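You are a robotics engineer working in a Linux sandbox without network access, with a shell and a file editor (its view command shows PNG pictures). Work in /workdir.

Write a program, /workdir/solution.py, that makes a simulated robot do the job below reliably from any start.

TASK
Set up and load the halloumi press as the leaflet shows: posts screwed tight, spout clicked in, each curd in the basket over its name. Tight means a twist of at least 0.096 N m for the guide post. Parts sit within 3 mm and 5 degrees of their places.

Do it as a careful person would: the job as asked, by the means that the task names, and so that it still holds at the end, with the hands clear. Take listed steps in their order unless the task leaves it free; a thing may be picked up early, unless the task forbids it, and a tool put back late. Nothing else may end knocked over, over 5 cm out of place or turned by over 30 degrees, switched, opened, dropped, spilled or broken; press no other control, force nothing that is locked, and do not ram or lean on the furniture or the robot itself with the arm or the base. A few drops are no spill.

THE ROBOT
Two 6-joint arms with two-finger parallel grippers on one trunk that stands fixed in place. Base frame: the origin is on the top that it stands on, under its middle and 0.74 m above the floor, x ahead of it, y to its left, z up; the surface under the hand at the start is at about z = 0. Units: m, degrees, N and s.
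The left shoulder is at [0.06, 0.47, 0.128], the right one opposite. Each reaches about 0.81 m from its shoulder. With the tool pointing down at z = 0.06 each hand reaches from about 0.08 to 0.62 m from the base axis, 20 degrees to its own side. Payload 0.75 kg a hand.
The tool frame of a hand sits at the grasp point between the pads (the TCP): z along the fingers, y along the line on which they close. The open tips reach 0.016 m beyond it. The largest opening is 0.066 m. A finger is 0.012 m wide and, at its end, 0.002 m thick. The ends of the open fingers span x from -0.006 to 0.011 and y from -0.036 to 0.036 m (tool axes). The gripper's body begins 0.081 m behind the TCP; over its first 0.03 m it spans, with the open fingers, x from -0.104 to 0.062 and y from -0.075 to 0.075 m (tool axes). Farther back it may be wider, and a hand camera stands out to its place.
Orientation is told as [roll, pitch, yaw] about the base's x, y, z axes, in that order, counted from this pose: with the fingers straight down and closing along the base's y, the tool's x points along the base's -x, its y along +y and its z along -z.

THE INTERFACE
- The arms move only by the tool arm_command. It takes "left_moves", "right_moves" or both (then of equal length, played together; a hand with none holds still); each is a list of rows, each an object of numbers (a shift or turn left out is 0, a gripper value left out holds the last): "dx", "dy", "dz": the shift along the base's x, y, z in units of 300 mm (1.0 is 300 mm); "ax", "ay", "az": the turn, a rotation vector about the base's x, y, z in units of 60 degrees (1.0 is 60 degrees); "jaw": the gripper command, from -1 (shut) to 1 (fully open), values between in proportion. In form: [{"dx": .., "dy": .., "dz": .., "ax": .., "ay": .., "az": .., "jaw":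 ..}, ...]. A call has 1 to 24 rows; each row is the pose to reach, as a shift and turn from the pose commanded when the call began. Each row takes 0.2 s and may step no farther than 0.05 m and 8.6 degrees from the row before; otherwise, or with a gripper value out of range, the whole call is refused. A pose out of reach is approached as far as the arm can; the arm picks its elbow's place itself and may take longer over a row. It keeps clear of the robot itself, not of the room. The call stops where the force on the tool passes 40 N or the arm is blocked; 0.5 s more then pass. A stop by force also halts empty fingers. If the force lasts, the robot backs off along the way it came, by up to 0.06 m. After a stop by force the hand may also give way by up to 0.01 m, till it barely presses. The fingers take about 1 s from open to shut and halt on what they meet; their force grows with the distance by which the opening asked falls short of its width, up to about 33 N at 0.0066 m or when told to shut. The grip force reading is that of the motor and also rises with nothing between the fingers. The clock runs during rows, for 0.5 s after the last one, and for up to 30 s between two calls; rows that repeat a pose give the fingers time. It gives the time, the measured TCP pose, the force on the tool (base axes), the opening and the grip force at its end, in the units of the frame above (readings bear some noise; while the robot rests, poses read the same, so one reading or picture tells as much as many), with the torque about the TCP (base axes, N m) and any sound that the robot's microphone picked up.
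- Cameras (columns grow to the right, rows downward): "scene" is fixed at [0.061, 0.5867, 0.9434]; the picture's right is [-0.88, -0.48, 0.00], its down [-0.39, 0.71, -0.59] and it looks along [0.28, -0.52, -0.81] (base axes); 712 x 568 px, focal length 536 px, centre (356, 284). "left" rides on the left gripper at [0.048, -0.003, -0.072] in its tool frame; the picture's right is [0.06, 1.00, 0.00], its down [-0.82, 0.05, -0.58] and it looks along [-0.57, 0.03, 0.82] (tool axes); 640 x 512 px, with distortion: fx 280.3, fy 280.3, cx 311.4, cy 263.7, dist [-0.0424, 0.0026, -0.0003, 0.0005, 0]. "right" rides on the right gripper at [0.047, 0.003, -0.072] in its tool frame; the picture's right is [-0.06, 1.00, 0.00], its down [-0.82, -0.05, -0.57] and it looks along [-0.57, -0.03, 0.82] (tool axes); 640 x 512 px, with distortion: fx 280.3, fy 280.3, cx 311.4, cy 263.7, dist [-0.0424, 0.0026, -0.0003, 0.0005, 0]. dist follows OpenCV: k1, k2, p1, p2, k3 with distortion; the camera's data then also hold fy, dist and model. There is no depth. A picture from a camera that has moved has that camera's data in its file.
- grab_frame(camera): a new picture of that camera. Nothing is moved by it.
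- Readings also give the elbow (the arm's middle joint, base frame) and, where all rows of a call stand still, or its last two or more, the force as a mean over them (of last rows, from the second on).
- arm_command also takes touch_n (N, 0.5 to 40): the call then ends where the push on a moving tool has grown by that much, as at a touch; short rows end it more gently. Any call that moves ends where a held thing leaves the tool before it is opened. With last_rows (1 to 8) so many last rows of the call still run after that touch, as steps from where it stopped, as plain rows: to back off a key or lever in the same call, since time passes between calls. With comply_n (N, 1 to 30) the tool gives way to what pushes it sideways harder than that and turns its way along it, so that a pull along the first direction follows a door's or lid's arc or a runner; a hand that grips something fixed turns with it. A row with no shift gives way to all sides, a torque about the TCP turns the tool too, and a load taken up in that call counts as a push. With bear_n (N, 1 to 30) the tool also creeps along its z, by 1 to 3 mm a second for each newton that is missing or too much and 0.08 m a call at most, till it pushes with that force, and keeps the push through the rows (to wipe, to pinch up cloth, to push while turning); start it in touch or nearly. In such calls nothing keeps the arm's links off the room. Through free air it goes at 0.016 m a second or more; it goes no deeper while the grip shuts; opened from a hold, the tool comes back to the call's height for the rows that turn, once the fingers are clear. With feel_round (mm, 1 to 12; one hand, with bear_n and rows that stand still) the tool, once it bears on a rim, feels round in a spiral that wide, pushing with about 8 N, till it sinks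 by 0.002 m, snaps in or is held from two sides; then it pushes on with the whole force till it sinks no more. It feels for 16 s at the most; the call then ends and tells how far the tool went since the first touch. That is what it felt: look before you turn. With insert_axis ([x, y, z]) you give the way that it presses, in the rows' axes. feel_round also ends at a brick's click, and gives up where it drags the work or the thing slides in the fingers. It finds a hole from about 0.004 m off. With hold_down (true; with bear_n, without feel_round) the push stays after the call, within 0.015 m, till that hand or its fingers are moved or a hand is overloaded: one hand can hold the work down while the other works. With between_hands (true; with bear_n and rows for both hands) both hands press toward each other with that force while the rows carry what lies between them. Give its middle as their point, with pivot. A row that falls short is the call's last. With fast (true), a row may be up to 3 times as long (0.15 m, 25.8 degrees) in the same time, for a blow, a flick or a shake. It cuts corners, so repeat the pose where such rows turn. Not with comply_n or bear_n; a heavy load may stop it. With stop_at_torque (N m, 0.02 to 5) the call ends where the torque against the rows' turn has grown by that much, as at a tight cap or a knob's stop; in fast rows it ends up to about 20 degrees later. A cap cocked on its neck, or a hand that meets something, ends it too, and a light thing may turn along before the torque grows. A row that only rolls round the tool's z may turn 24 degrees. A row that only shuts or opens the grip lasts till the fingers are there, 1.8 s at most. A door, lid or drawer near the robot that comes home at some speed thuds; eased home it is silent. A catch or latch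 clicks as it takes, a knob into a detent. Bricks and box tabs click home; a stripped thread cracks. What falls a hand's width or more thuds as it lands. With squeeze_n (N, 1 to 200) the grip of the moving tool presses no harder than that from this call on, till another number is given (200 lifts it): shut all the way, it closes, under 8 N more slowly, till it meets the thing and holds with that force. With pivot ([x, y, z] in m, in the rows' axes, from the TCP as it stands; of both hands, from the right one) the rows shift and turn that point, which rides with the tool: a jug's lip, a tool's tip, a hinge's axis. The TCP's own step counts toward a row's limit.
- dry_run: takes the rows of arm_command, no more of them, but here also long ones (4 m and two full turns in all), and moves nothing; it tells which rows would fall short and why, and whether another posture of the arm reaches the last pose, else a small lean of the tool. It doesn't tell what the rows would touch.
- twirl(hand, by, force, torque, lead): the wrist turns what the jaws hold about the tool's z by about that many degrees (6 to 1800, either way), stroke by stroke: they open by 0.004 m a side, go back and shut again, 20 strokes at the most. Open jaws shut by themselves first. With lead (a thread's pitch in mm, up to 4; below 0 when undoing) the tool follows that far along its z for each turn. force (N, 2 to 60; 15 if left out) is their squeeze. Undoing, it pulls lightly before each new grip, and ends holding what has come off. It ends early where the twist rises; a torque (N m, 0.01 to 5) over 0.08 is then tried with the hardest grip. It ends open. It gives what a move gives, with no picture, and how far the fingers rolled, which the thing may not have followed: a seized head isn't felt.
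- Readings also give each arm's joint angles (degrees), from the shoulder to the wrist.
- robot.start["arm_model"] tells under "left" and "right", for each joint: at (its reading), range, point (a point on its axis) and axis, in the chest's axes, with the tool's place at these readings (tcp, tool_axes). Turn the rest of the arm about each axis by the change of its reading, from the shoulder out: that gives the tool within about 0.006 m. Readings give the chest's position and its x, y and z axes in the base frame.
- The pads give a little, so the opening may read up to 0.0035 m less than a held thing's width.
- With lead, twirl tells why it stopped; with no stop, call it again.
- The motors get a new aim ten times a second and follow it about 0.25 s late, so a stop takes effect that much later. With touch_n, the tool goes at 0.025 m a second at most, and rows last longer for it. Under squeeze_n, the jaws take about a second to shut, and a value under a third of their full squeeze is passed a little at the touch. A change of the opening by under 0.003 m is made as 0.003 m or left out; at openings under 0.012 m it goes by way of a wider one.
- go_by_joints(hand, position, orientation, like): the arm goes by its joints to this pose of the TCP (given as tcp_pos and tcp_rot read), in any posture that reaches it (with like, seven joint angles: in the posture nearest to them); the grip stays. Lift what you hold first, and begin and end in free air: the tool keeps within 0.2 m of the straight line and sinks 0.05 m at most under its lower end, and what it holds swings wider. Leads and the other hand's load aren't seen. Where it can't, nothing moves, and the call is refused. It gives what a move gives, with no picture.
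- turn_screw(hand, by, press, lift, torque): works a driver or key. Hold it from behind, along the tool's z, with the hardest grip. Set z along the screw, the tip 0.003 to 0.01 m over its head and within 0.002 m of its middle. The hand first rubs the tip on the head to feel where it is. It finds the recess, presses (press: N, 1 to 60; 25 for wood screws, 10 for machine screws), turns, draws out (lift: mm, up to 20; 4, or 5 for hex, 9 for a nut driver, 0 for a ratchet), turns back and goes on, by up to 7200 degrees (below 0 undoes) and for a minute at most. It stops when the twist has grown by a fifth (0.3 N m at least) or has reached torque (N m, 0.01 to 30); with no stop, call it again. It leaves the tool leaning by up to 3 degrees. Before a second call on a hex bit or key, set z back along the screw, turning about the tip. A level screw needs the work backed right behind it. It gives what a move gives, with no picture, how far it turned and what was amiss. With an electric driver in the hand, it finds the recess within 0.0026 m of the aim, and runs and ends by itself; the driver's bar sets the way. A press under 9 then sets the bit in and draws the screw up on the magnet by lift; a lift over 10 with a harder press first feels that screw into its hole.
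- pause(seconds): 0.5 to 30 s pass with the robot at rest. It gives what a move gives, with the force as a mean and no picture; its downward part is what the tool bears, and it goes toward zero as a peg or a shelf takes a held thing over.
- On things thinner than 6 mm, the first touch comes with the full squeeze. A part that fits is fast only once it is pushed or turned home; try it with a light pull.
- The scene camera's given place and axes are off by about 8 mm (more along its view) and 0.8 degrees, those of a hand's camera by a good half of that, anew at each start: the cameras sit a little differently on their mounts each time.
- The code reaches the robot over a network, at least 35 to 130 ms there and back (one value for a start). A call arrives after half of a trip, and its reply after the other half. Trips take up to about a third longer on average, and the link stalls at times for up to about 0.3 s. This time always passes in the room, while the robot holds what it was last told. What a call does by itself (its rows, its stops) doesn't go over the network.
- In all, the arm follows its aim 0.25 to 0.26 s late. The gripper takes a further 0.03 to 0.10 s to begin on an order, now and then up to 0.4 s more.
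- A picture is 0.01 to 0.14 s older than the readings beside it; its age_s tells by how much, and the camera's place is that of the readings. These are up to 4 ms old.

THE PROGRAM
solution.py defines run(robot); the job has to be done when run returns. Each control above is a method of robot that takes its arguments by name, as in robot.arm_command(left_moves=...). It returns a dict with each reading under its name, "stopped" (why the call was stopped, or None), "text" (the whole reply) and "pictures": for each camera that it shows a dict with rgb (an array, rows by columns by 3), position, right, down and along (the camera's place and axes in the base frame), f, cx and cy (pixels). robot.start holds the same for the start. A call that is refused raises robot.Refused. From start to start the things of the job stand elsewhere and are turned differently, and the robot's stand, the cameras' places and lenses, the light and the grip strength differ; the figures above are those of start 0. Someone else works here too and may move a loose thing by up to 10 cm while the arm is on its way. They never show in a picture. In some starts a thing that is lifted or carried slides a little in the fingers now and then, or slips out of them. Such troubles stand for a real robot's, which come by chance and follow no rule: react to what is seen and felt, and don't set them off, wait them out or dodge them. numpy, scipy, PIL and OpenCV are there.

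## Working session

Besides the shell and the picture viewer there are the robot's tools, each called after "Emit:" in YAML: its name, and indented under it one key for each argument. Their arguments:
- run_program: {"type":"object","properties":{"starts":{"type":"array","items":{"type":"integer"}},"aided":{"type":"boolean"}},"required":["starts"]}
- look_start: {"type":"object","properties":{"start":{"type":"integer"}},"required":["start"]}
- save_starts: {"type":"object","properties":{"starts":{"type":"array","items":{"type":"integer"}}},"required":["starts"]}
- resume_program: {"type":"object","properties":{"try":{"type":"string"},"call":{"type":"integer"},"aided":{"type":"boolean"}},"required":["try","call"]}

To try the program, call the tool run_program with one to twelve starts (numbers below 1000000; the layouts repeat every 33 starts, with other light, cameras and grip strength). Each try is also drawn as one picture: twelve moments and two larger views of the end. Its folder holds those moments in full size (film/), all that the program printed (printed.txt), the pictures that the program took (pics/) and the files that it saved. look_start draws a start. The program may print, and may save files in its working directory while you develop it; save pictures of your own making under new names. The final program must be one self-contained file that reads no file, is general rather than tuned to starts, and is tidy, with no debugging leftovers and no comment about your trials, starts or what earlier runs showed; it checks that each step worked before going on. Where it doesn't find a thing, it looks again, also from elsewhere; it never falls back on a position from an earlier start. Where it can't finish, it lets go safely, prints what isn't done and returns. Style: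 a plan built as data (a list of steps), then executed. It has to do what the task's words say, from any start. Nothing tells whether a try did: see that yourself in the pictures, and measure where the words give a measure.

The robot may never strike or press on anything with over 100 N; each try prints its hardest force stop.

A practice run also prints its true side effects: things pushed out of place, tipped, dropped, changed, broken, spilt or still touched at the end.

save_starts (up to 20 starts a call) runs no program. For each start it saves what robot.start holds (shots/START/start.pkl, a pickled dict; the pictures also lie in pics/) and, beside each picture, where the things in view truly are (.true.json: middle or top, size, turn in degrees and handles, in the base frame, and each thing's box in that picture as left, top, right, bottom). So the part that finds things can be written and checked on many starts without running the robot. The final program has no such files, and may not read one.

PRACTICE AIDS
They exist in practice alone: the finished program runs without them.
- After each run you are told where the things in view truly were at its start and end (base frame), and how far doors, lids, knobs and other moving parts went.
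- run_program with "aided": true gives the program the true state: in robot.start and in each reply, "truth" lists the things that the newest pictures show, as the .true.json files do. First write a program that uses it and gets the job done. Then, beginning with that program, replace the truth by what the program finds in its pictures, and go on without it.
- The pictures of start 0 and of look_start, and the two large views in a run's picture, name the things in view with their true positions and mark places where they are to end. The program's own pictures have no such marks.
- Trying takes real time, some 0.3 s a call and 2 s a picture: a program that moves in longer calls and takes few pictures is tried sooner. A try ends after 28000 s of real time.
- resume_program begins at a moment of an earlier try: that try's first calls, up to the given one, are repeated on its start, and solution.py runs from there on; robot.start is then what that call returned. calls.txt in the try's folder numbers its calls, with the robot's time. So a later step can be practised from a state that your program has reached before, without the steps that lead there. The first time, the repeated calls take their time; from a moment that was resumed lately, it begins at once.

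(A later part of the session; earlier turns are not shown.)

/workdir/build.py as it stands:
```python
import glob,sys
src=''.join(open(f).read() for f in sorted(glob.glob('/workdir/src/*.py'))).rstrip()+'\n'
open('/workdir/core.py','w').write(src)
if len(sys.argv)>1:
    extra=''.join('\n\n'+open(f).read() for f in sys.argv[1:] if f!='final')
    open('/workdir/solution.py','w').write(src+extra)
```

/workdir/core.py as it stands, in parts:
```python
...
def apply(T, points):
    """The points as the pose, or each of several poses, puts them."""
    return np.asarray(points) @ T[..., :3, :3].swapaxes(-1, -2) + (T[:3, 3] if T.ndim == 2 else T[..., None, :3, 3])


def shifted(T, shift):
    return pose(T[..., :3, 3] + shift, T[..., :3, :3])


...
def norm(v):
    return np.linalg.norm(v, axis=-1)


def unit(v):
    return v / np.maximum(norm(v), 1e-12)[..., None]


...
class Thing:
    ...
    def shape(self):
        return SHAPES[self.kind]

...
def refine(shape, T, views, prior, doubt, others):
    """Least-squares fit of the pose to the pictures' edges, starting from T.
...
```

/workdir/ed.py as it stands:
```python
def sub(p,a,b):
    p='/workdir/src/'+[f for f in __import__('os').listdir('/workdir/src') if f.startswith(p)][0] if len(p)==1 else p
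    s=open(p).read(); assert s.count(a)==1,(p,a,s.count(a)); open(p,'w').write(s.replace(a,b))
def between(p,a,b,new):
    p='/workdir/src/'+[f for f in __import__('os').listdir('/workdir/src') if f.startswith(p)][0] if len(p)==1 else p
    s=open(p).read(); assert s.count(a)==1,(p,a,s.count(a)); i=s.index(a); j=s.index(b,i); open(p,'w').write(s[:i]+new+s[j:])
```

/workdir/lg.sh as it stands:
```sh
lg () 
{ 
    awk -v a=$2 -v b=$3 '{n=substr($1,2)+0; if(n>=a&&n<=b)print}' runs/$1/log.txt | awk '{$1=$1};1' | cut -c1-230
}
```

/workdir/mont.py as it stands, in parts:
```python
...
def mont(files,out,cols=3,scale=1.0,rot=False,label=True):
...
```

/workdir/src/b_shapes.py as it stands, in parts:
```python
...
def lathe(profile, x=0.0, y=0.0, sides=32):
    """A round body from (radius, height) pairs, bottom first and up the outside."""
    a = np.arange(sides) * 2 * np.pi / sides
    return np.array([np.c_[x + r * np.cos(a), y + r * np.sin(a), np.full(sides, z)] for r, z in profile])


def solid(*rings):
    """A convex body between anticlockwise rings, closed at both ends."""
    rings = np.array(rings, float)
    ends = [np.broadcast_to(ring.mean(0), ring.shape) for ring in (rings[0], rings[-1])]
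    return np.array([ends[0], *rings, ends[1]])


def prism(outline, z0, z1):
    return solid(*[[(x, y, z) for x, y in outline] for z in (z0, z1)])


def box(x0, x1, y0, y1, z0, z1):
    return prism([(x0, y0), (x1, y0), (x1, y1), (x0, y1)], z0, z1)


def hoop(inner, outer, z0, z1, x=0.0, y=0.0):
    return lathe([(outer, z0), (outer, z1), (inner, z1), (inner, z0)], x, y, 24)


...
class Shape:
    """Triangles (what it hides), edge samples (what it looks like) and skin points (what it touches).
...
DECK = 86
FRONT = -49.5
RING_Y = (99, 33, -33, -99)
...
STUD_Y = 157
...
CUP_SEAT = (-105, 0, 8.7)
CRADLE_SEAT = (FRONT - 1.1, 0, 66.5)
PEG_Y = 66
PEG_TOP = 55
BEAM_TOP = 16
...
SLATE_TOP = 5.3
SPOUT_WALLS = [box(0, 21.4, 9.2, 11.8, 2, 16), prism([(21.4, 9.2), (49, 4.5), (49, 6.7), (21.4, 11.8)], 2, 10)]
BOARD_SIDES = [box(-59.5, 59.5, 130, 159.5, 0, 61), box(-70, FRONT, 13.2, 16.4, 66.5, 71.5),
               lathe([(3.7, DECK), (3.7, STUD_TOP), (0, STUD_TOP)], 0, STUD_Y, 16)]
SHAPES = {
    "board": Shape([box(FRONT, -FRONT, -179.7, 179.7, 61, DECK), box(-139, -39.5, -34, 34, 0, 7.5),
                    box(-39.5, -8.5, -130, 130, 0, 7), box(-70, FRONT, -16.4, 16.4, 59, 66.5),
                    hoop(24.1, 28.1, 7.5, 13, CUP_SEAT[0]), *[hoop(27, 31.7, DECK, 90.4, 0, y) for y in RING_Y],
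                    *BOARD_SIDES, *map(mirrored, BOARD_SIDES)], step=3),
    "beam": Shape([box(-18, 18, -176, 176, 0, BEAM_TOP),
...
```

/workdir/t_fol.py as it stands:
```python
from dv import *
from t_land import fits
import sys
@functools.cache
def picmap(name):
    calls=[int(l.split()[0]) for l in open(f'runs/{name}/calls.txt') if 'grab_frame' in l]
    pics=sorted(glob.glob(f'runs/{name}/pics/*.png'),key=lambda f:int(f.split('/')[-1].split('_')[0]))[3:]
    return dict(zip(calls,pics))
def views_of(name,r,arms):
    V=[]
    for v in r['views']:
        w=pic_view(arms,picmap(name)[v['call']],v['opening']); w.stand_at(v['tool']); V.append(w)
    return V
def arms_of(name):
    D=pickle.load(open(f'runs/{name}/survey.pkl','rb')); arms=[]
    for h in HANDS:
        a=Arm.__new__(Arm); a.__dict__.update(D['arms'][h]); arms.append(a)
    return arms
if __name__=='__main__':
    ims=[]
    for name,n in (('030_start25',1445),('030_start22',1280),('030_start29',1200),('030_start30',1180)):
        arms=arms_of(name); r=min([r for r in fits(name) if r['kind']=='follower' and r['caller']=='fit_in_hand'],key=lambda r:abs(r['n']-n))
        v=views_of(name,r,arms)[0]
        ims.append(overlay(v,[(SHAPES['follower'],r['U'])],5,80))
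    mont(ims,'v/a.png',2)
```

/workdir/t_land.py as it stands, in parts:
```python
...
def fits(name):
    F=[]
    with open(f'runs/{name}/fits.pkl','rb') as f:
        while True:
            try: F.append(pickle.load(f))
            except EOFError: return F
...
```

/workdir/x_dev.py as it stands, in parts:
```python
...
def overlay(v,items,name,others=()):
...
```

```bash
cd /workdir && cat > t_brd3.py <<'E'
import os; os.environ['OMP_NUM_THREADS']='1'; os.environ['OPENBLAS_NUM_THREADS']='1'
from t_brd2 import *
cv2.setNumThreads(1)
def cbox(x0,x1,y0,y1,z0,z1,c):
    if c<=0: return box(x0,x1,y0,y1,z0,z1)
    return solid(*[[(x0+i,y0+i,z),(x1-i,y0+i,z),(x1-i,y1-i,z),(x0+i,y1-i,z)] for i,z in ((c,z0),(0,z0+c),(0,z1-c),(c,z1))])
P=dict(W=50,L=180,c=2,D=86,z0=61,ri=27,ro=31.7,rt=90.4,lx=59.5,l0=130,l1=159.5,lc=0,tx=-139,ty=34,tz=7.5,tc=0,r0=-39.5,r1=-8.5,rz=7,rc=0,ci=24.1,co=28.1,ct=13,cx=-105,kx=-70,ky=16.4,k0=59,k1=66.5,ki=13.2,kt=71.5)
def make(W,L,c,D,z0,ri,ro,rt,lx,l0,l1,lc,tx,ty,tz,tc,r0,r1,rz,rc,ci,co,ct,cx,kx,ky,k0,k1,ki,kt):
    S=[cbox(-lx,lx,l0,l1,0,z0,lc),box(kx,-W,ki,ky,k1,kt),BOARD_SIDES[2]]
    return Shape([cbox(-W,W,-L,L,z0,D,c),cbox(tx,r0,-ty,ty,0,tz,tc),cbox(r0,r1,-l0,l0,0,rz,rc),box(kx,-W,-ky,ky,k0,k1),hoop(ci,co,tz,ct,cx),*[hoop(ri,ro,D,rt,0,y) for y in RING_Y],*S,*map(mirrored,S)],step=3,grain=30)
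def score(P):
    s=make(**P); return np.mean([refine(s,r['U'],V,r['T'],3*r['doubt'],O)[1] for r,V,O in data])
from multiprocessing import Pool
with Pool(2) as pool:
    best=score(P); print(best)
    for rnd,step in enumerate((1,.5)):
        for k in P:
            st=step*(.5 if k[0] in 'rc' and k not in('r0','r1','rc','c') or k in('D','ki','ky') else 1)
            for _ in range(3):
                C=[P|{k:P[k]+d} for d in(st,-st)]; sc=pool.map(score,C)
                if max(sc)>best+.0004: best=max(sc); P=C[int(np.argmax(sc))]; print(k,P[k],'%.4f'%best,flush=True)
                else: break
        print(P,flush=True)
E
time timeout 575 python3 t_brd3.py
```

```text
99
0.8622384173701508
rt 90.9 0.8653
lc 1 0.8702
ct 13.5 0.8709
{'W': 50, 'L': 180, 'c': 2, 'D': 86, 'z0': 61, 'ri': 27, 'ro': 31.7, 'rt': 90.9, 'lx': 59.5, 'l0': 130, 'l1': 159.5, 'lc': 1, 'tx': -139, 'ty': 34, 'tz': 7.5, 'tc': 0, 'r0': -39.5, 'r1': -8.5, 'rz': 7, 'rc': 0, 'ci': 24.1, 'co': 28.1, 'ct': 13.5, 'cx': -105, 'kx': -70, 'ky': 16.4, 'k0': 59, 'k1': 66.5, 'ki': 13.2, 'kt': 71.5}
ki 12.95 0.8721
{'W': 50, 'L': 180, 'c': 2, 'D': 86, 'z0': 61, 'ri': 27, 'ro': 31.7, 'rt': 90.9, 'lx': 59.5, 'l0': 130, 'l1': 159.5, 'lc': 1, 'tx': -139, 'ty': 34, 'tz': 7.5, 'tc': 0, 'r0': -39.5, 'r1': -8.5, 'rz': 7, 'rc': 0, 'ci': 24.1, 'co': 28.1, 'ct': 13.5, 'cx': -105, 'kx': -70, 'ky': 16.4, 'k0': 59, 'k1': 66.5, 'ki': 12.95, 'kt': 71.5}
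real	4m59.814s
user	9m41.302s
sys	0m0.971s
```

```bash
cd /workdir && python3 - <<'E'
from ed import *
sub('b','''def box(x0, x1, y0, y1, z0, z1):
    return prism([(x0, y0), (x1, y0), (x1, y1), (x0, y1)], z0, z1)
''','''def box(x0, x1, y0, y1, z0, z1, chamfer=0):
    levels = [(chamfer, z0), (0, z0 + chamfer), (0, z1 - chamfer), (chamfer, z1)] if chamfer else [(0, z0), (0, z1)]
    return solid(*[[(x0 + c, y0 + c, z), (x1 - c, y0 + c, z), (x1 - c, y1 - c, z), (x0 + c, y1 - c, z)] for c, z in levels])
''')
sub('b','FRONT = -49.5','FRONT = -50')
sub('b','FRONT - 1.1','FRONT - 0.6')
sub('b','box(-59.5, 59.5, 130, 159.5, 0, 61), box(-70, FRONT, 13.2, 16.4, 66.5, 71.5)','box(-60, 60, 130, 160, 0, 61, 1.5), box(-70, FRONT, 13, 16.4, 66.5, 71.5)')
sub('b','-179.7, 179.7, 61, DECK)','-180, 180, 61, DECK, 2)')
sub('b','7.5, 13, CUP_SEAT[0]), *[hoop(27, 31.7, DECK, 90.4,','7.5, 13.5, CUP_SEAT[0]), *[hoop(27, 31.7, DECK, 91,')
E
python3 build.py; cat > t_fol3.py <<'E'
from t_fol import *
def gather(kind):
    data=[]
    for name in ('030_start22','030_start25','030_start26','030_start29','030_start30','030_start23','030_start27'):
        arms=arms_of(name); F=[r for r in fits(name) if r['kind']==kind]
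        for i,r in enumerate(F):
            if r['caller']=='fit_in_hand' and F[i-1]['caller']=='sight':
                data.append((F[i-1],views_of(name,F[i-1],arms),r,views_of(name,r,arms)))
    return data
def test(label,shape,data):
    rows=[]
    for s,sv,h,hv in data:
        O=[Thing(k,T) for k,T in s['others'] if norm(T[:2,3]-s['T'][:2,3])<.1 and k!='leaflet']
        U,f=refine(shape,s['U'],sv,s['T'],s['doubt'],O); d=U[:3,3]-s['U'][:3,3]
        P=shifted(h['T'],d); V,g=refine(shape,h['U'],hv,P,h['doubt'],[])
        c=apply(V,shape.centre); los=unit(c-hv[0].eye)
        z=apply(U,shape.skin)[:,2].min()*1e3
        rows.append((f,g,(c-apply(P,shape.centre))@los*1e3,z if z<3 else z-SLATE_TOP if z<9 else np.nan))
    R=np.array(rows)
    print(label,len(R),'found',R[:,:2].mean(0),'range shift %.2f sd %.2f'%(np.median(R[:,2]),R[:,2].std()),'z %.2f sd %.2f'%(np.nanmedian(R[:,3]),np.nanstd(R[:,3])),flush=True)
if __name__=='__main__':
    ims=[]
    for k in ('post','cup','spout','basket','curd','follower','beam','weight'):
        D=gather(k); test(k,SHAPES[k],D)
        if k in('weight','beam','post','curd'): s,sv,h,hv=D[2]; ims.append(overlay(hv[0],[(SHAPES[k],h['U'])],3,130))
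    mont(ims,'v/a.png',2)
E
python3 t_fol3.py
```

```text
post 18 found [0.93 0.91] range shift 0.22 sd 0.58 z 0.61 sd 0.91
cup 7 found [1.   0.99] range shift -0.03 sd 0.20 z 0.27 sd 1.15
spout 12 found [0.89 0.82] range shift 0.18 sd 0.32 z 1.38 sd 1.54
basket 29 found [0.97 0.96] range shift 0.00 sd 0.35 z -0.40 sd 1.75
curd 38 found [0.99 0.97] range shift 0.28 sd 0.41 z -0.75 sd 1.26
follower 33 found [0.95 0.93] range shift -0.14 sd 0.29 z -0.15 sd 1.50
beam 8 found [0.93 0.92] range shift -0.36 sd 0.65 z -0.01 sd 2.45
weight 16 found [0.98 0.98] range shift -0.10 sd 0.24 z 0.14 sd 1.26
```

View /workdir/v/a.png

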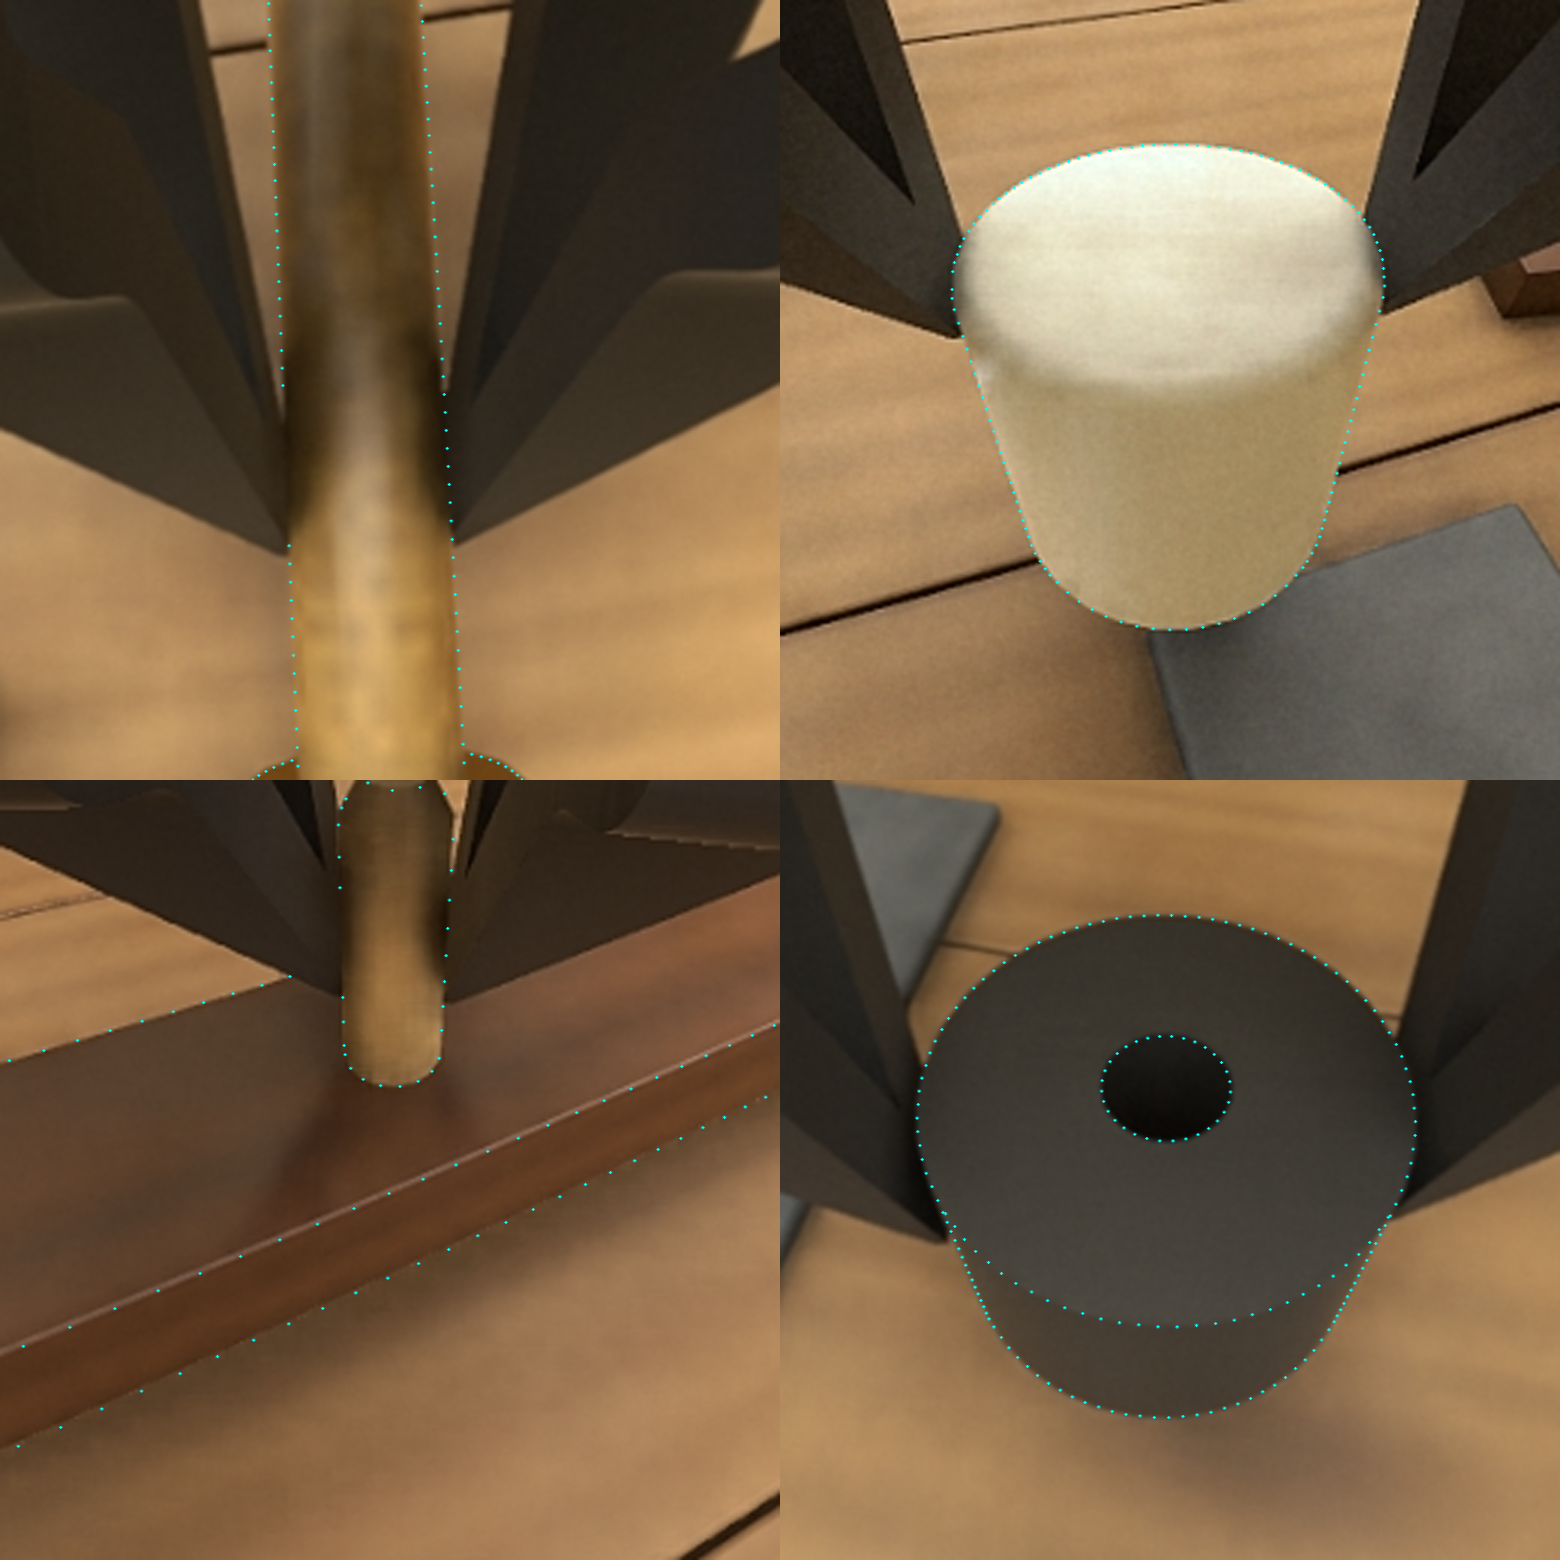

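```bash
cd /workdir && cat > t_sp.py <<'E'
from t_fol3 import *
D=gather('spout'); ims=[]
for i in (0,3,6,9):
    s,sv,h,hv=D[i]; ims.append(overlay(hv[0],[(SHAPES['spout'],h['U'])],4,100))
mont(ims,'v/a.png',2)
D=gather('beam')
for c in (0,.7,1,1.5):
    test(c,Shape([box(-18,18,-176,176,0,16,c),*[lathe([(10, BEAM_TOP), (10, BEAM_TOP - 0.5)], 0, y, 24) for y in (-STUD_Y, STUD_Y)],*[lathe([(6, BEAM_TOP), (6, 50), (3.7, PEG_TOP), (0, PEG_TOP)], 0, y, 16) for y in (-PEG_Y, PEG_Y)]]),D)
E
python3 t_sp.py; . ./lg.sh; grep -n "STEP [34] " runs/030_start26/log.txt | cut -c1-40
```

```text
0 8 found [0.93 0.92] range shift -0.36 sd 0.65 z -0.01 sd 2.45
0.7 8 found [0.95 0.96] range shift -0.07 sd 0.58 z 0.43 sd 2.43
1 8 found [0.93 0.94] range shift 0.13 sd 0.60 z 0.79 sd 2.40
1.5 8 found [0.81 0.84] range shift 0.08 sd 0.60 z 1.33 sd 2.36
247:[441] === STEP 3 spout friction [0.2
364:[708] === STEP 4 basket friction [0.
```

View /workdir/v/a.png

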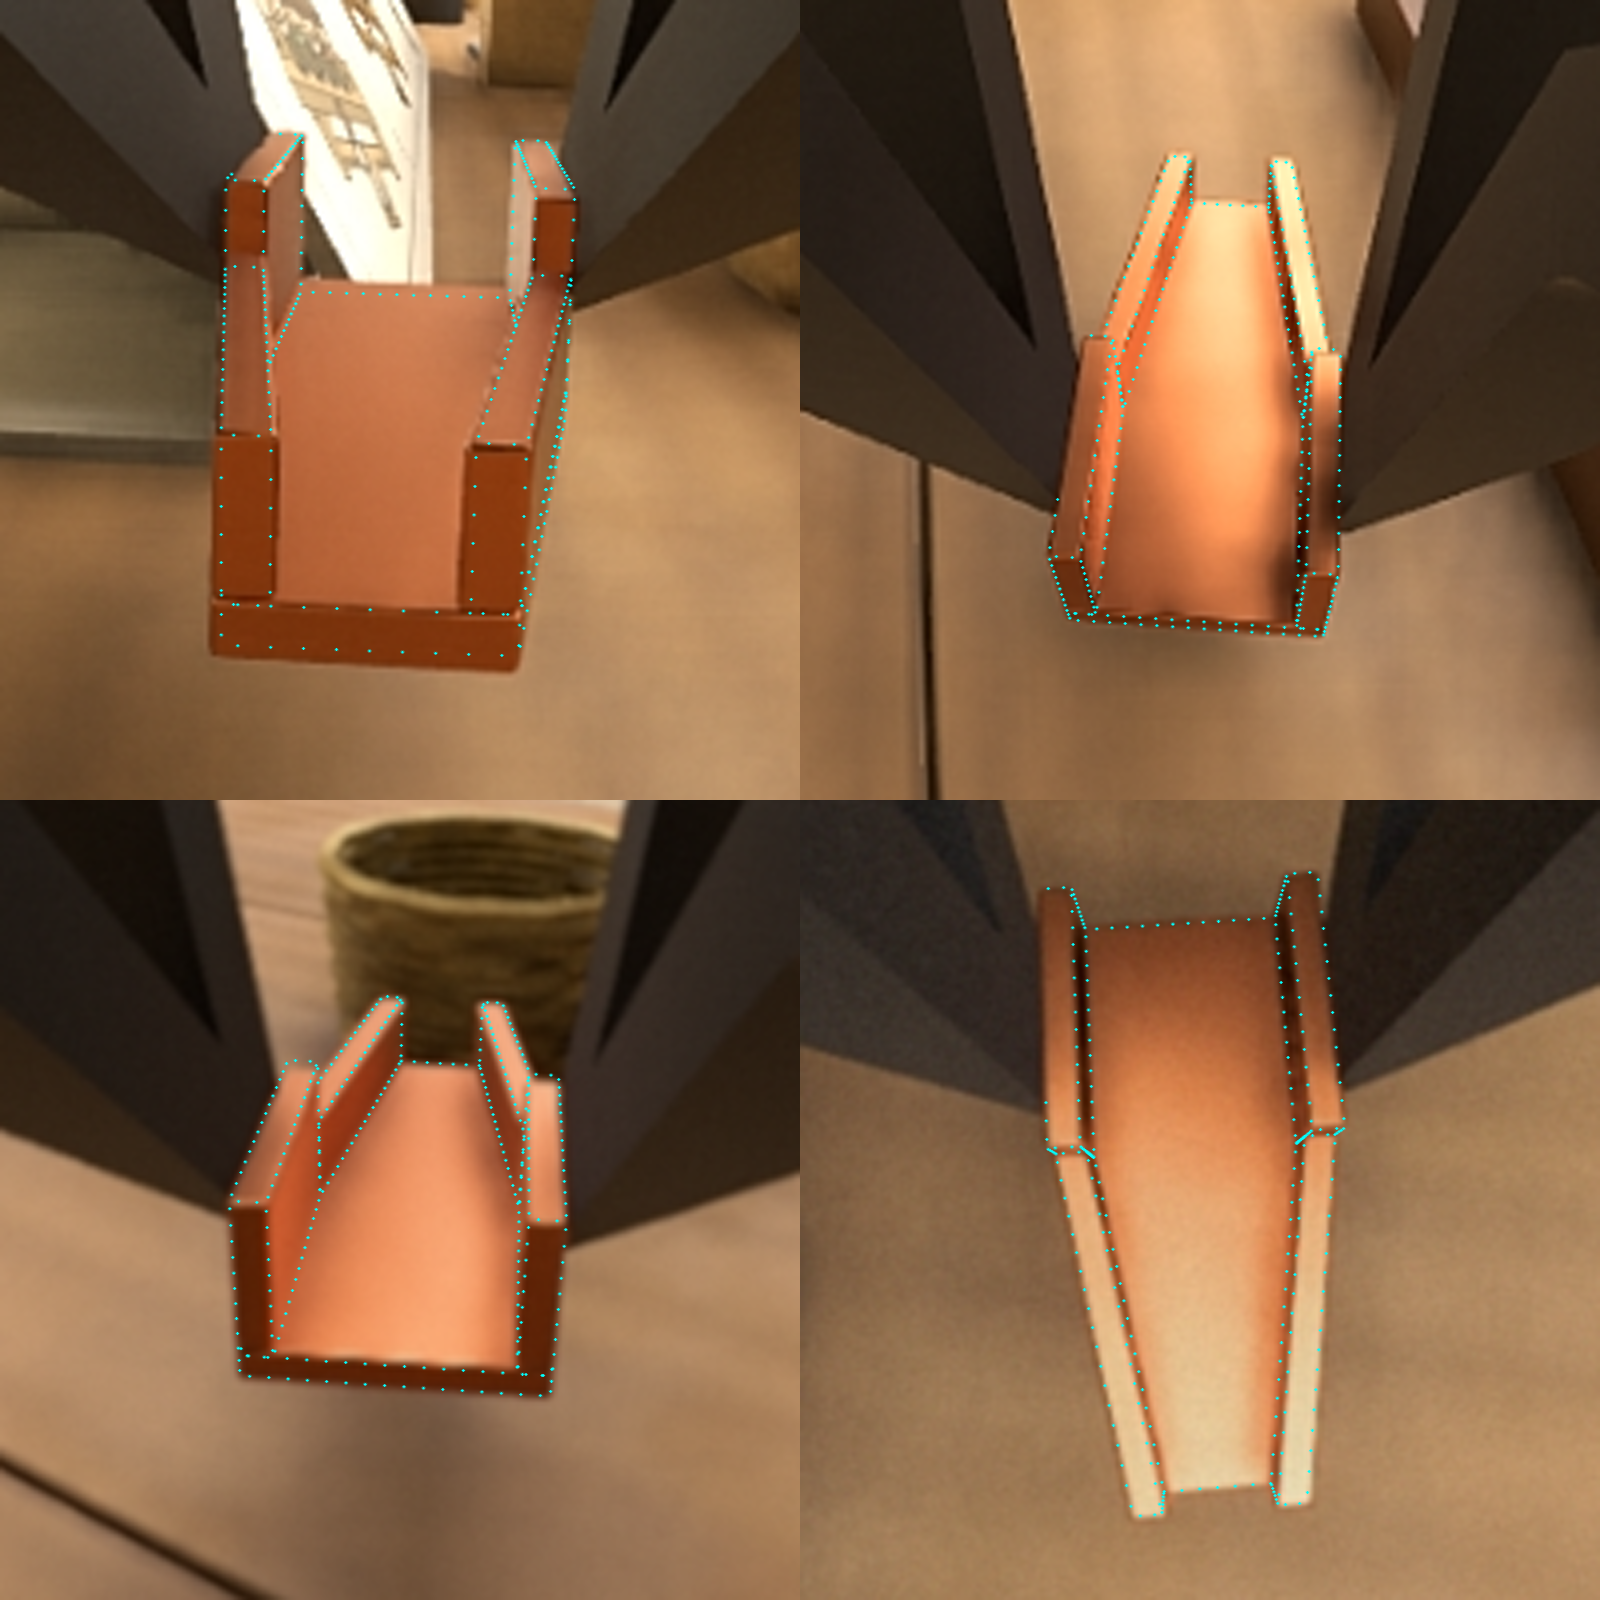

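```bash
cd /workdir && cat > t_sp2.py <<'E'
import os; os.environ['OMP_NUM_THREADS']='1'; os.environ['OPENBLAS_NUM_THREADS']='1'
from t_fol3 import *
D=gather('spout')
P=dict(f=2.5,w=12,t=2.5,b=22,h=16,g=10.5,L=50,e=7,u=2.5,w2=12)
def make(f,w,t,b,h,g,L,e,u,w2):
    W=[box(0,b,w-t,w,f,h),prism([(b,w2-u),(L,e-u),(L,e),(b,w2)],f,g)]
    return Shape([prism([(0,-w),(b,-w),(L,-e),(L,e),(b,w),(0,w)],0,f),*W,*map(mirrored,W)],step=1.5,grain=8)
def score(P):
    s=make(**P); return np.mean([[refine(s,a['U'],av,a['T'],a['doubt'],[])[1],refine(s,h['U'],hv,h['U'],h['doubt'],[])[1]] for a,av,h,hv in D])
test('old',SHAPES['spout'],D); test('round',make(**P),D)
best=score(P); print(best)
for st in (.5,.25):
    for k in P:
        for _ in range(3):
            C=[P|{k:P[k]+d} for d in(st,-st)]; sc=list(map(score,C))
            if max(sc)>best+.001: best=max(sc); P=C[int(np.argmax(sc))]; print(k,P[k],'%.4f'%best,flush=True)
            else: break
print(P); test('new',make(**P),D)
E
timeout 500 python3 t_sp2.py; . ./lg.sh; lg 030_start26 441 708 | grep -v merit | cut -c1-200 | head -90
```

```text
old 12 found [0.89 0.82] range shift 0.18 sd 0.32 z 1.38 sd 1.54
round 12 found [0.91 0.86] range shift 0.12 sd 0.40 z -1.05 sd 1.94
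0.8798428823550543
b 21.5 0.8846
g 11.0 0.8868
w 11.75 0.8882
g 10.75 0.8906
L 49.75 0.8938
u 2.75 0.8996
{'f': 2.5, 'w': 11.75, 't': 2.5, 'b': 21.5, 'h': 16, 'g': 10.75, 'L': 49.75, 'e': 7, 'u': 2.75, 'w2': 12}
new 12 found [0.91 0.88] range shift 0.09 sd 0.41 z -0.17 sd 1.72
[441] measure board found 0.71 moved [-0.4 -0.2 0. 0.1 -0. -0.2]
[441] measure board found 0.79 moved [ 0.6 -0.2 -0.6 0.1 -0.1 -0.2]
[441] measure board found 0.81 moved [-0.3 0.6 -0.3 0.1 -0. -0.2]
[441] measure cup found 1.00 moved [-0.7 0.2 -0.4 0. -0.2 -0. ]
[441] PLACE cup [-0.7 0.1 -0.4 0.1 -0.2 -0. ] misfit 0.22 board [459.9 43.4] -2.41
[441] === STEP 3 spout friction [0.25, 0.23, 0.22, 0.05, 0.16, 0.03] [0.23, 0.27, 0.17, 0.07, 0.15, 0.14]
[441] SAVED
[441] spout [178.4 -28.4 8. ] left tilt 0/0 pinch [12. 0. 13.] cost 7.4 -> [409.4 45.5 66.5] final
[445] sight spout found 0.94 moved [ 1.1 -1.8 -1.1 0. 0. 1.8]
[446] settle [ 0.2 0.2 -0.7] -> [ 0.2 0.2 -0.7 0.1 -0.1 0.1] in 0
[447] sight spout found 0.94 moved [ 0.1 0. -0.8 -0. -0. 0.2]
[449] settle [-0.6 -0.7 -3.3] -> [-0.3 0.2 -0.1 -0. -0.1 -0.2] in 1
[450] grip w 22.8 f 33.1 F [-2. 3.2 0.1] M [-0.01, 0.07, -0.01]
[452] fit_in_hand spout found 0.90 moved [ 0.1 0.8 -0.2 -0.2 -0.1 0.2]
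[455] fit_in_hand spout found 0.87 moved [ 0.5 0.3 -0.2 -0.1 -0.1 0.1]
[455] aim board found 0.89 moved [-0.2 -1. -0.3 0. -0.1 -0.2]
[459] settle [ 3.5 -1.5 -10. ] -> [ 0.1 -0.1 -0.1 -0.1 -0.2 0. ] in 4
[464] lower to 10: 7.3 lateral [ 0. 0.1 -0.5 1. -0.5 0.1 -0.2 1.1 -0. -0.5] z [ 1.4 -1.1 -1. -0.8 0.2] rot [-0.5 -0.1 0. ] w 22.8 f 33.2 F [-3.6 4.2 -2.9] M [-0.01, -0.03, -0.07]
[465] settle [-0.3 -0.5 2.2] -> [ 0.5 0.1 0.1 -0.2 -0.1 0. ] in 1
[468] lower to 0: 4.9 lateral [-0.3 0.2 -0.6 1.5 0.5 0. ] z [ 0.1 -3.8 -4.9] rot [-0. 0.4 -0. ] w 22.8 f 33.0 F [-8.8 11.5 -3. ] M [-0.13, -0.01, 0.05]
[470] fit_in_hand spout found 0.90 moved [ 0. -0.1 -0. -0. -0.2 -0.1]
[470] aim board found 0.90 moved [-0.2 -1. -0.2 0.1 -0.1 -0.1]
[472] settle [ -0.3 0.7 -14. ] -> [ 0.1 -0.4 -0.4 0.1 -0. 0. ] in 2
[477] lower to 10: 6.4 lateral [-0.1 0.1 0. -0.4 1. -1.6 0.7 -0.8 0.6 -0.8] z [-4.3 1.5 1.1 -1.9 1.1] rot [-0.6 -0.3 0. ] w 22.8 f 33.0 F [-3.9 5.1 -2.7] M [0.0, -0.06, -0.07]
[484] settle [ 0.4 -0.8 3.1] -> [-0.1 -0.8 -0. -0.6 -0.1 -0.1] in 7 trace [ 0.7 -0.2 0.5 -0.1 0.7 0. 0.7 -0.6 -0.1 0.8 -0.5 -0.1 0.5 -0.7 1.1 -0.7 1.5 -1.9 -0.1 -0.8 -0. ]
[487] lower to 0: 5.1 lateral [-1.1 2.1 -0.7 1.3 -0.6 1.5] z [ 0.3 -3.6 -5.1] rot [ 0.3 0.7 -0.1] w 22.8 f 32.9 F [-0.7 0.7 0.3] M [0.1, -0.02, -0.04]
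[489] fit_in_hand spout found 0.88 moved [-0.2 0.1 -0.1 -0. -0.1 -0.1]
[489] aim board found 0.88 moved [-0.3 -1.1 -0.3 0.1 -0.1 -0.1]
[495] settle [ -0.4 0. -16.2] -> [ 0. 0.7 1.4 -0.3 -0. -0.1] in 6 trace [ 0.3 0.5 0.3 -1.1 0.1 -3.6 0.4 0.3 2.9 -0.8 0.9 -2.5 0. 0.7 1.4]
[499] lower to 10: 7.7 lateral [ 0.5 -0.9 1.1 0.6 -0.7 0.1 0.3 -0.3] z [ 0.4 -0.9 -0.2 1.8] rot [-0.6 0.2 -0.1] w 22.8 f 33.3 F [ 0.9 0.1 -1.6] M [0.03, 0.06, -0.04]
[505] settle [ 0.3 -0.3 1.8] -> [-0.4 -0. 1.3 -0.8 0.1 -0. ] in 6 trace [ 0.8 -0.6 -0.1 -1.3 1. 0.5 -0.7 0.7 -2.3 -0.2 0.5 -1.3 0.1 -1.1 -1.4 -0.4 -0. 1.3]
[507] lower to 0: 5.4 lateral [-0.3 1.7 -0.5 2.4] z [-1. -5.2] rot [0.7 0.7 0. ] w 22.8 f 33.1 F [ 5.9 -8.1 4.1] M [0.15, 0.03, 0.07]
[509] fit_in_hand spout found 0.89 moved [ 0.4 -0.1 -0.1 0. -0.1 -0.1]
[509] aim board found 0.89 moved [-0.1 -1.2 -0.2 0. -0.1 -0.1]
[512] settle [ 0.4 2.7 -14.4] -> [ 0.1 -0.3 1. -0.1 0.2 -0.4] in 3
[515] lower to 10: 8.5 lateral [-0. -0.1 0.3 -0.5 0.2 0.1] z [2.3 3.1 3.1] rot [-0.5 0.1 -0. ] w 22.8 f 33.1 F [-1. 0.2 -1.4] M [-0.02, -0.1, 0.05]
[519] settle [0.4 0. 1. ] -> [-0.3 0.2 0.6 -0.8 0.1 -0.2] in 4
[522] lower to 0: 5.3 lateral [-1.1 2.1 0. 2.3 0.1 2.1] z [-0.6 -4.3 -5.3] rot [-0.2 0.2 0.2] w 22.8 f 33.1 F [-1.4 1.2 -0.1] M [-0.12, 0.01, -0.07]
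[524] fit_in_hand spout found 0.89 moved [-0.4 0.1 -0.1 -0. -0.1 -0. ]
[524] aim board found 0.91 moved [-0.4 -0.9 -0.2 0. -0.1 -0.2]
[525] settle [-0.2 -0.7 -9.8] -> [-0. -0.1 -0.4 0. 0.1 -0. ] in 1
[530] lower to 10: 8.3 lateral [-0.4 1.2 -0.2 0.2 -0.7 1.7 -0.2 -0.4 -0.6 1.7] z [-0. 1.3 -0.4 -1. -0.8] rot [ 0.1 0.5 -0.1] w 22.8 f 32.9 F [ 7.8 -9.6 0.8] M [0.09, 0.02, -0.05]
[537] settle [-0.8 1.7 1.2] -> [-0.3 0.5 0.7 -0.4 0.2 -0.1] in 7 trace [-0.5 0.8 -1.6 -0.9 1.4 0.1 -0.9 1.1 -2.6 -0.8 1.3 -2.7 -1.6 1.6 -2.7 -0.6 1.2 -0.2 -0.3 0.5 0.7]
[539] lower to 0: 5.8 lateral [-0.9 1.6 -0.8 2.1] z [-0.8 -4.9] rot [0.2 0.8 0.3] w 22.8 f 33.3 F [ 4.1 -5.5 2.6] M [0.11, 0.01, 0.0]
[541] fit_in_hand spout found 0.88 moved [ 0. -0.1 0.2 -0. -0.1 -0.1]
[541] aim board found 0.87 moved [-0.5 -1. -0.4 0. -0.1 -0.2]
[543] settle [ 3.9 0.3 -12.5] -> [-0.2 0. -0.2 -0.3 -0.1 -0.1] in 2
[548] lower to 10: 7.8 lateral [-0.2 -0. -0.3 0. -0.5 1.4 -0.2 0. 0.6 0.8] z [-1.7 -2.4 0.9 -1.4 -0.3] rot [-0.2 0.2 -0.2] w 22.8 f 33.3 F [ 7.5 -9.4 0.8] M [0.1, -0.01, 0.0]
[552] settle [0.4 0.8 1.7] -> [ 0.4 -0.1 -0.8 -0.4 0.4 0.1] in 4
[555] lower to 0: 5.3 lateral [0.1 0.2 0.6 1.5 0.8 1.6] z [-0.5 -3. -5.3] rot [-0.5 -0.1 0.1] w 22.8 f 33.2 F [ 2.7 -3.2 4.7] M [-0.02, 0.22, -0.06]
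[556] TROUBLE step 3 the spout doesn't go down into its place
[556] -- free_hands
[556] -- set_down spout
[559] fit_in_hand spout found 0.89 moved [-0.3 0. -0. -0.1 -0. -0.1]
[560] settle [ 1.9 1.6 -10.5] -> [ 0.8 -1. 0.9 -0.2 0.1 -0.1] in 1
[561] lower to 0: 0.4 lateral [0.1 1.1] z [0.7] rot [-0.2 0.3 -0.1] w 22.8 f 33.2 F [ 0.2 -1.5 -0.8] M [0.03, 0.08, -0.05]
[564] -- locate_board
[576] locate_board board found 0.61 moved [-0. -0.9 -0.1 0.1 -0. -0.1]
[576] locate_board board found 0.67 moved [0.5 2.3 1. 0. 0. 0. ]
[576] spout [179.4 -31.4 6.4] left tilt 0/0 pinch [12. 0. 13.] cost 7.4 -> [409.8 47.2 66.5] final
[584] sight spout found 0.94 moved [-0.2 -1.1 0.4 -0. 0. -0.1]
[585] settle [-0.3 0. -0.3] -> [-0.3 0. -0.3 -0.2 -0. 0. ] in 0
[586] sight spout found 0.93 moved [ 0.2 0.1 -0.9 -0. -0. 0.2]
[588] settle [-0. -0.5 -1.7] -> [ 0.6 0.4 -0.4 -0. -0.1 0.1] in 1
[589] grip w 22.8 f 33.2 F [-0.5 4.4 -0.6] M [-0.1, 0.05, 0.04]
[591] fit_in_hand spout found 0.92 moved [-0.2 0.9 -0.4 -0. -0.1 0.1]
[594] fit_in_hand spout found 0.87 moved [ 0.7 0.1 0.1 0. -0.1 0.2]
[594] aim board found 0.86 moved [-0.5 -2.9 -0.3 0. -0.1 -0.1]
[595] settle [ -0.3 -3.8 -11.9] -> [-0.4 0.3 0.4 -0.1 0.1 -0. ] in 1
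[599] lower to 10: 8.3 lateral [ 0.1 0.3 0.2 -0. 1.1 0.1 0. 1. ] z [ 0.9 -1.1 0.9 1.2] rot [-0.1 0.2 0.1] w 22.8 f 33.6 F [ 6.5 -7.6 0.1] M [0.07, -0.02, -0.07]
[603] settle [0. 1. 1.2] -> [ 0.1 0. 0.2 -0.3 0.3 -0.1] in 4
[606] lower to 0: 5.3 lateral [-0.3 -0.2 -0.6 1.6 -0.2 1.8] z [-0.1 -4. -5.3] rot [-0.2 -0.1 0.2] w 22.8 f 33.1 F [-1.3 2.6 -1.3] M [0.08, -0.02, -0.06]
[608] fit_in_hand spout found 0.86 moved [-0.3 -0.2 -0.2 0. -0.2 -0. ]
[608] aim board found 0.93 moved [-0.9 -2.8 0. 0. -0.1 -0. ]
[618] BALK left it is held up q [-52.2 40.3 50.4 0.6 89.5 130.1] tcp [392. 45.7 111.9] w 22.8 f 33.1 F [ 7.1 -8. 1.8] M [0.08, 0.03, -0.03]
[618] settle [ 1. 0.9 -14.8] -> [-0.5 0.2 4. -0.3 -0.2 -0.1] in 10 trace [ 0.1 -0.7 1.5 -0.5 1.5 0.1 -0.1 -0.9 -0. 0.1 -0.7 -1.4 -0.7 0.8 -2. -0.1 1. -1.6 -0.7 1.6 -0.6 -0. -0.4 2.7]
[618] TROUBLE step 3 the left arm was stopped: it is held up
[618] -- free_hands
[618] -- set_down spout
[622] fit_in_hand spout found 0.91 moved [-0.2 0.2 0.3 -0.1 -0.1 -0.1]
[623] settle [ -0.4 1.5 -11. ] -> [-0.2 -0.8 0.8 -0.2 0.1 -0.2] in 1
[626] lower to 0: 0.6 lateral [ 0.1 -0.8 0.1 -0.8 -0.5 0.8] z [-0.7 -0.9 -2.6] rot [-0.4 0.2 -0. ] w 22.8 f 33.1 F [ 1.7 -4.2 -0.5] M [0.02, 0.08, -0.03]
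[629] -- locate_board
[643] locate_board board found 0.78 moved [-0.9 -1.9 0.5 0. 0. -0.1]
[643] locate_board board found 0.78 moved [ 0.1 -0.1 0.5 0. 0. -0. ]
[643] spout [179.9 -33. 6.3] left tilt 1/0 pinch [12. 0. 13.] cost 8.6 -> [408.8 45.3 66.5] final
[652] sight spout found 0.96 moved [-2.2 0.7 -0.6 0. 0. -0. ]
[653] settle [-0.3 -0.4 -1.1] -> [-0.3 -0.4 -1.1 -0. -0. -0.1] in 0
[654] sight spout found 0.93 moved [-0.1 -0. 0.3 0. 0. -0.1]
[655] settle [ 0.1 -0.8 -1.1] -> [ 0.1 -0.8 -1.1 -0.1 -0. 0.3] in 0
```

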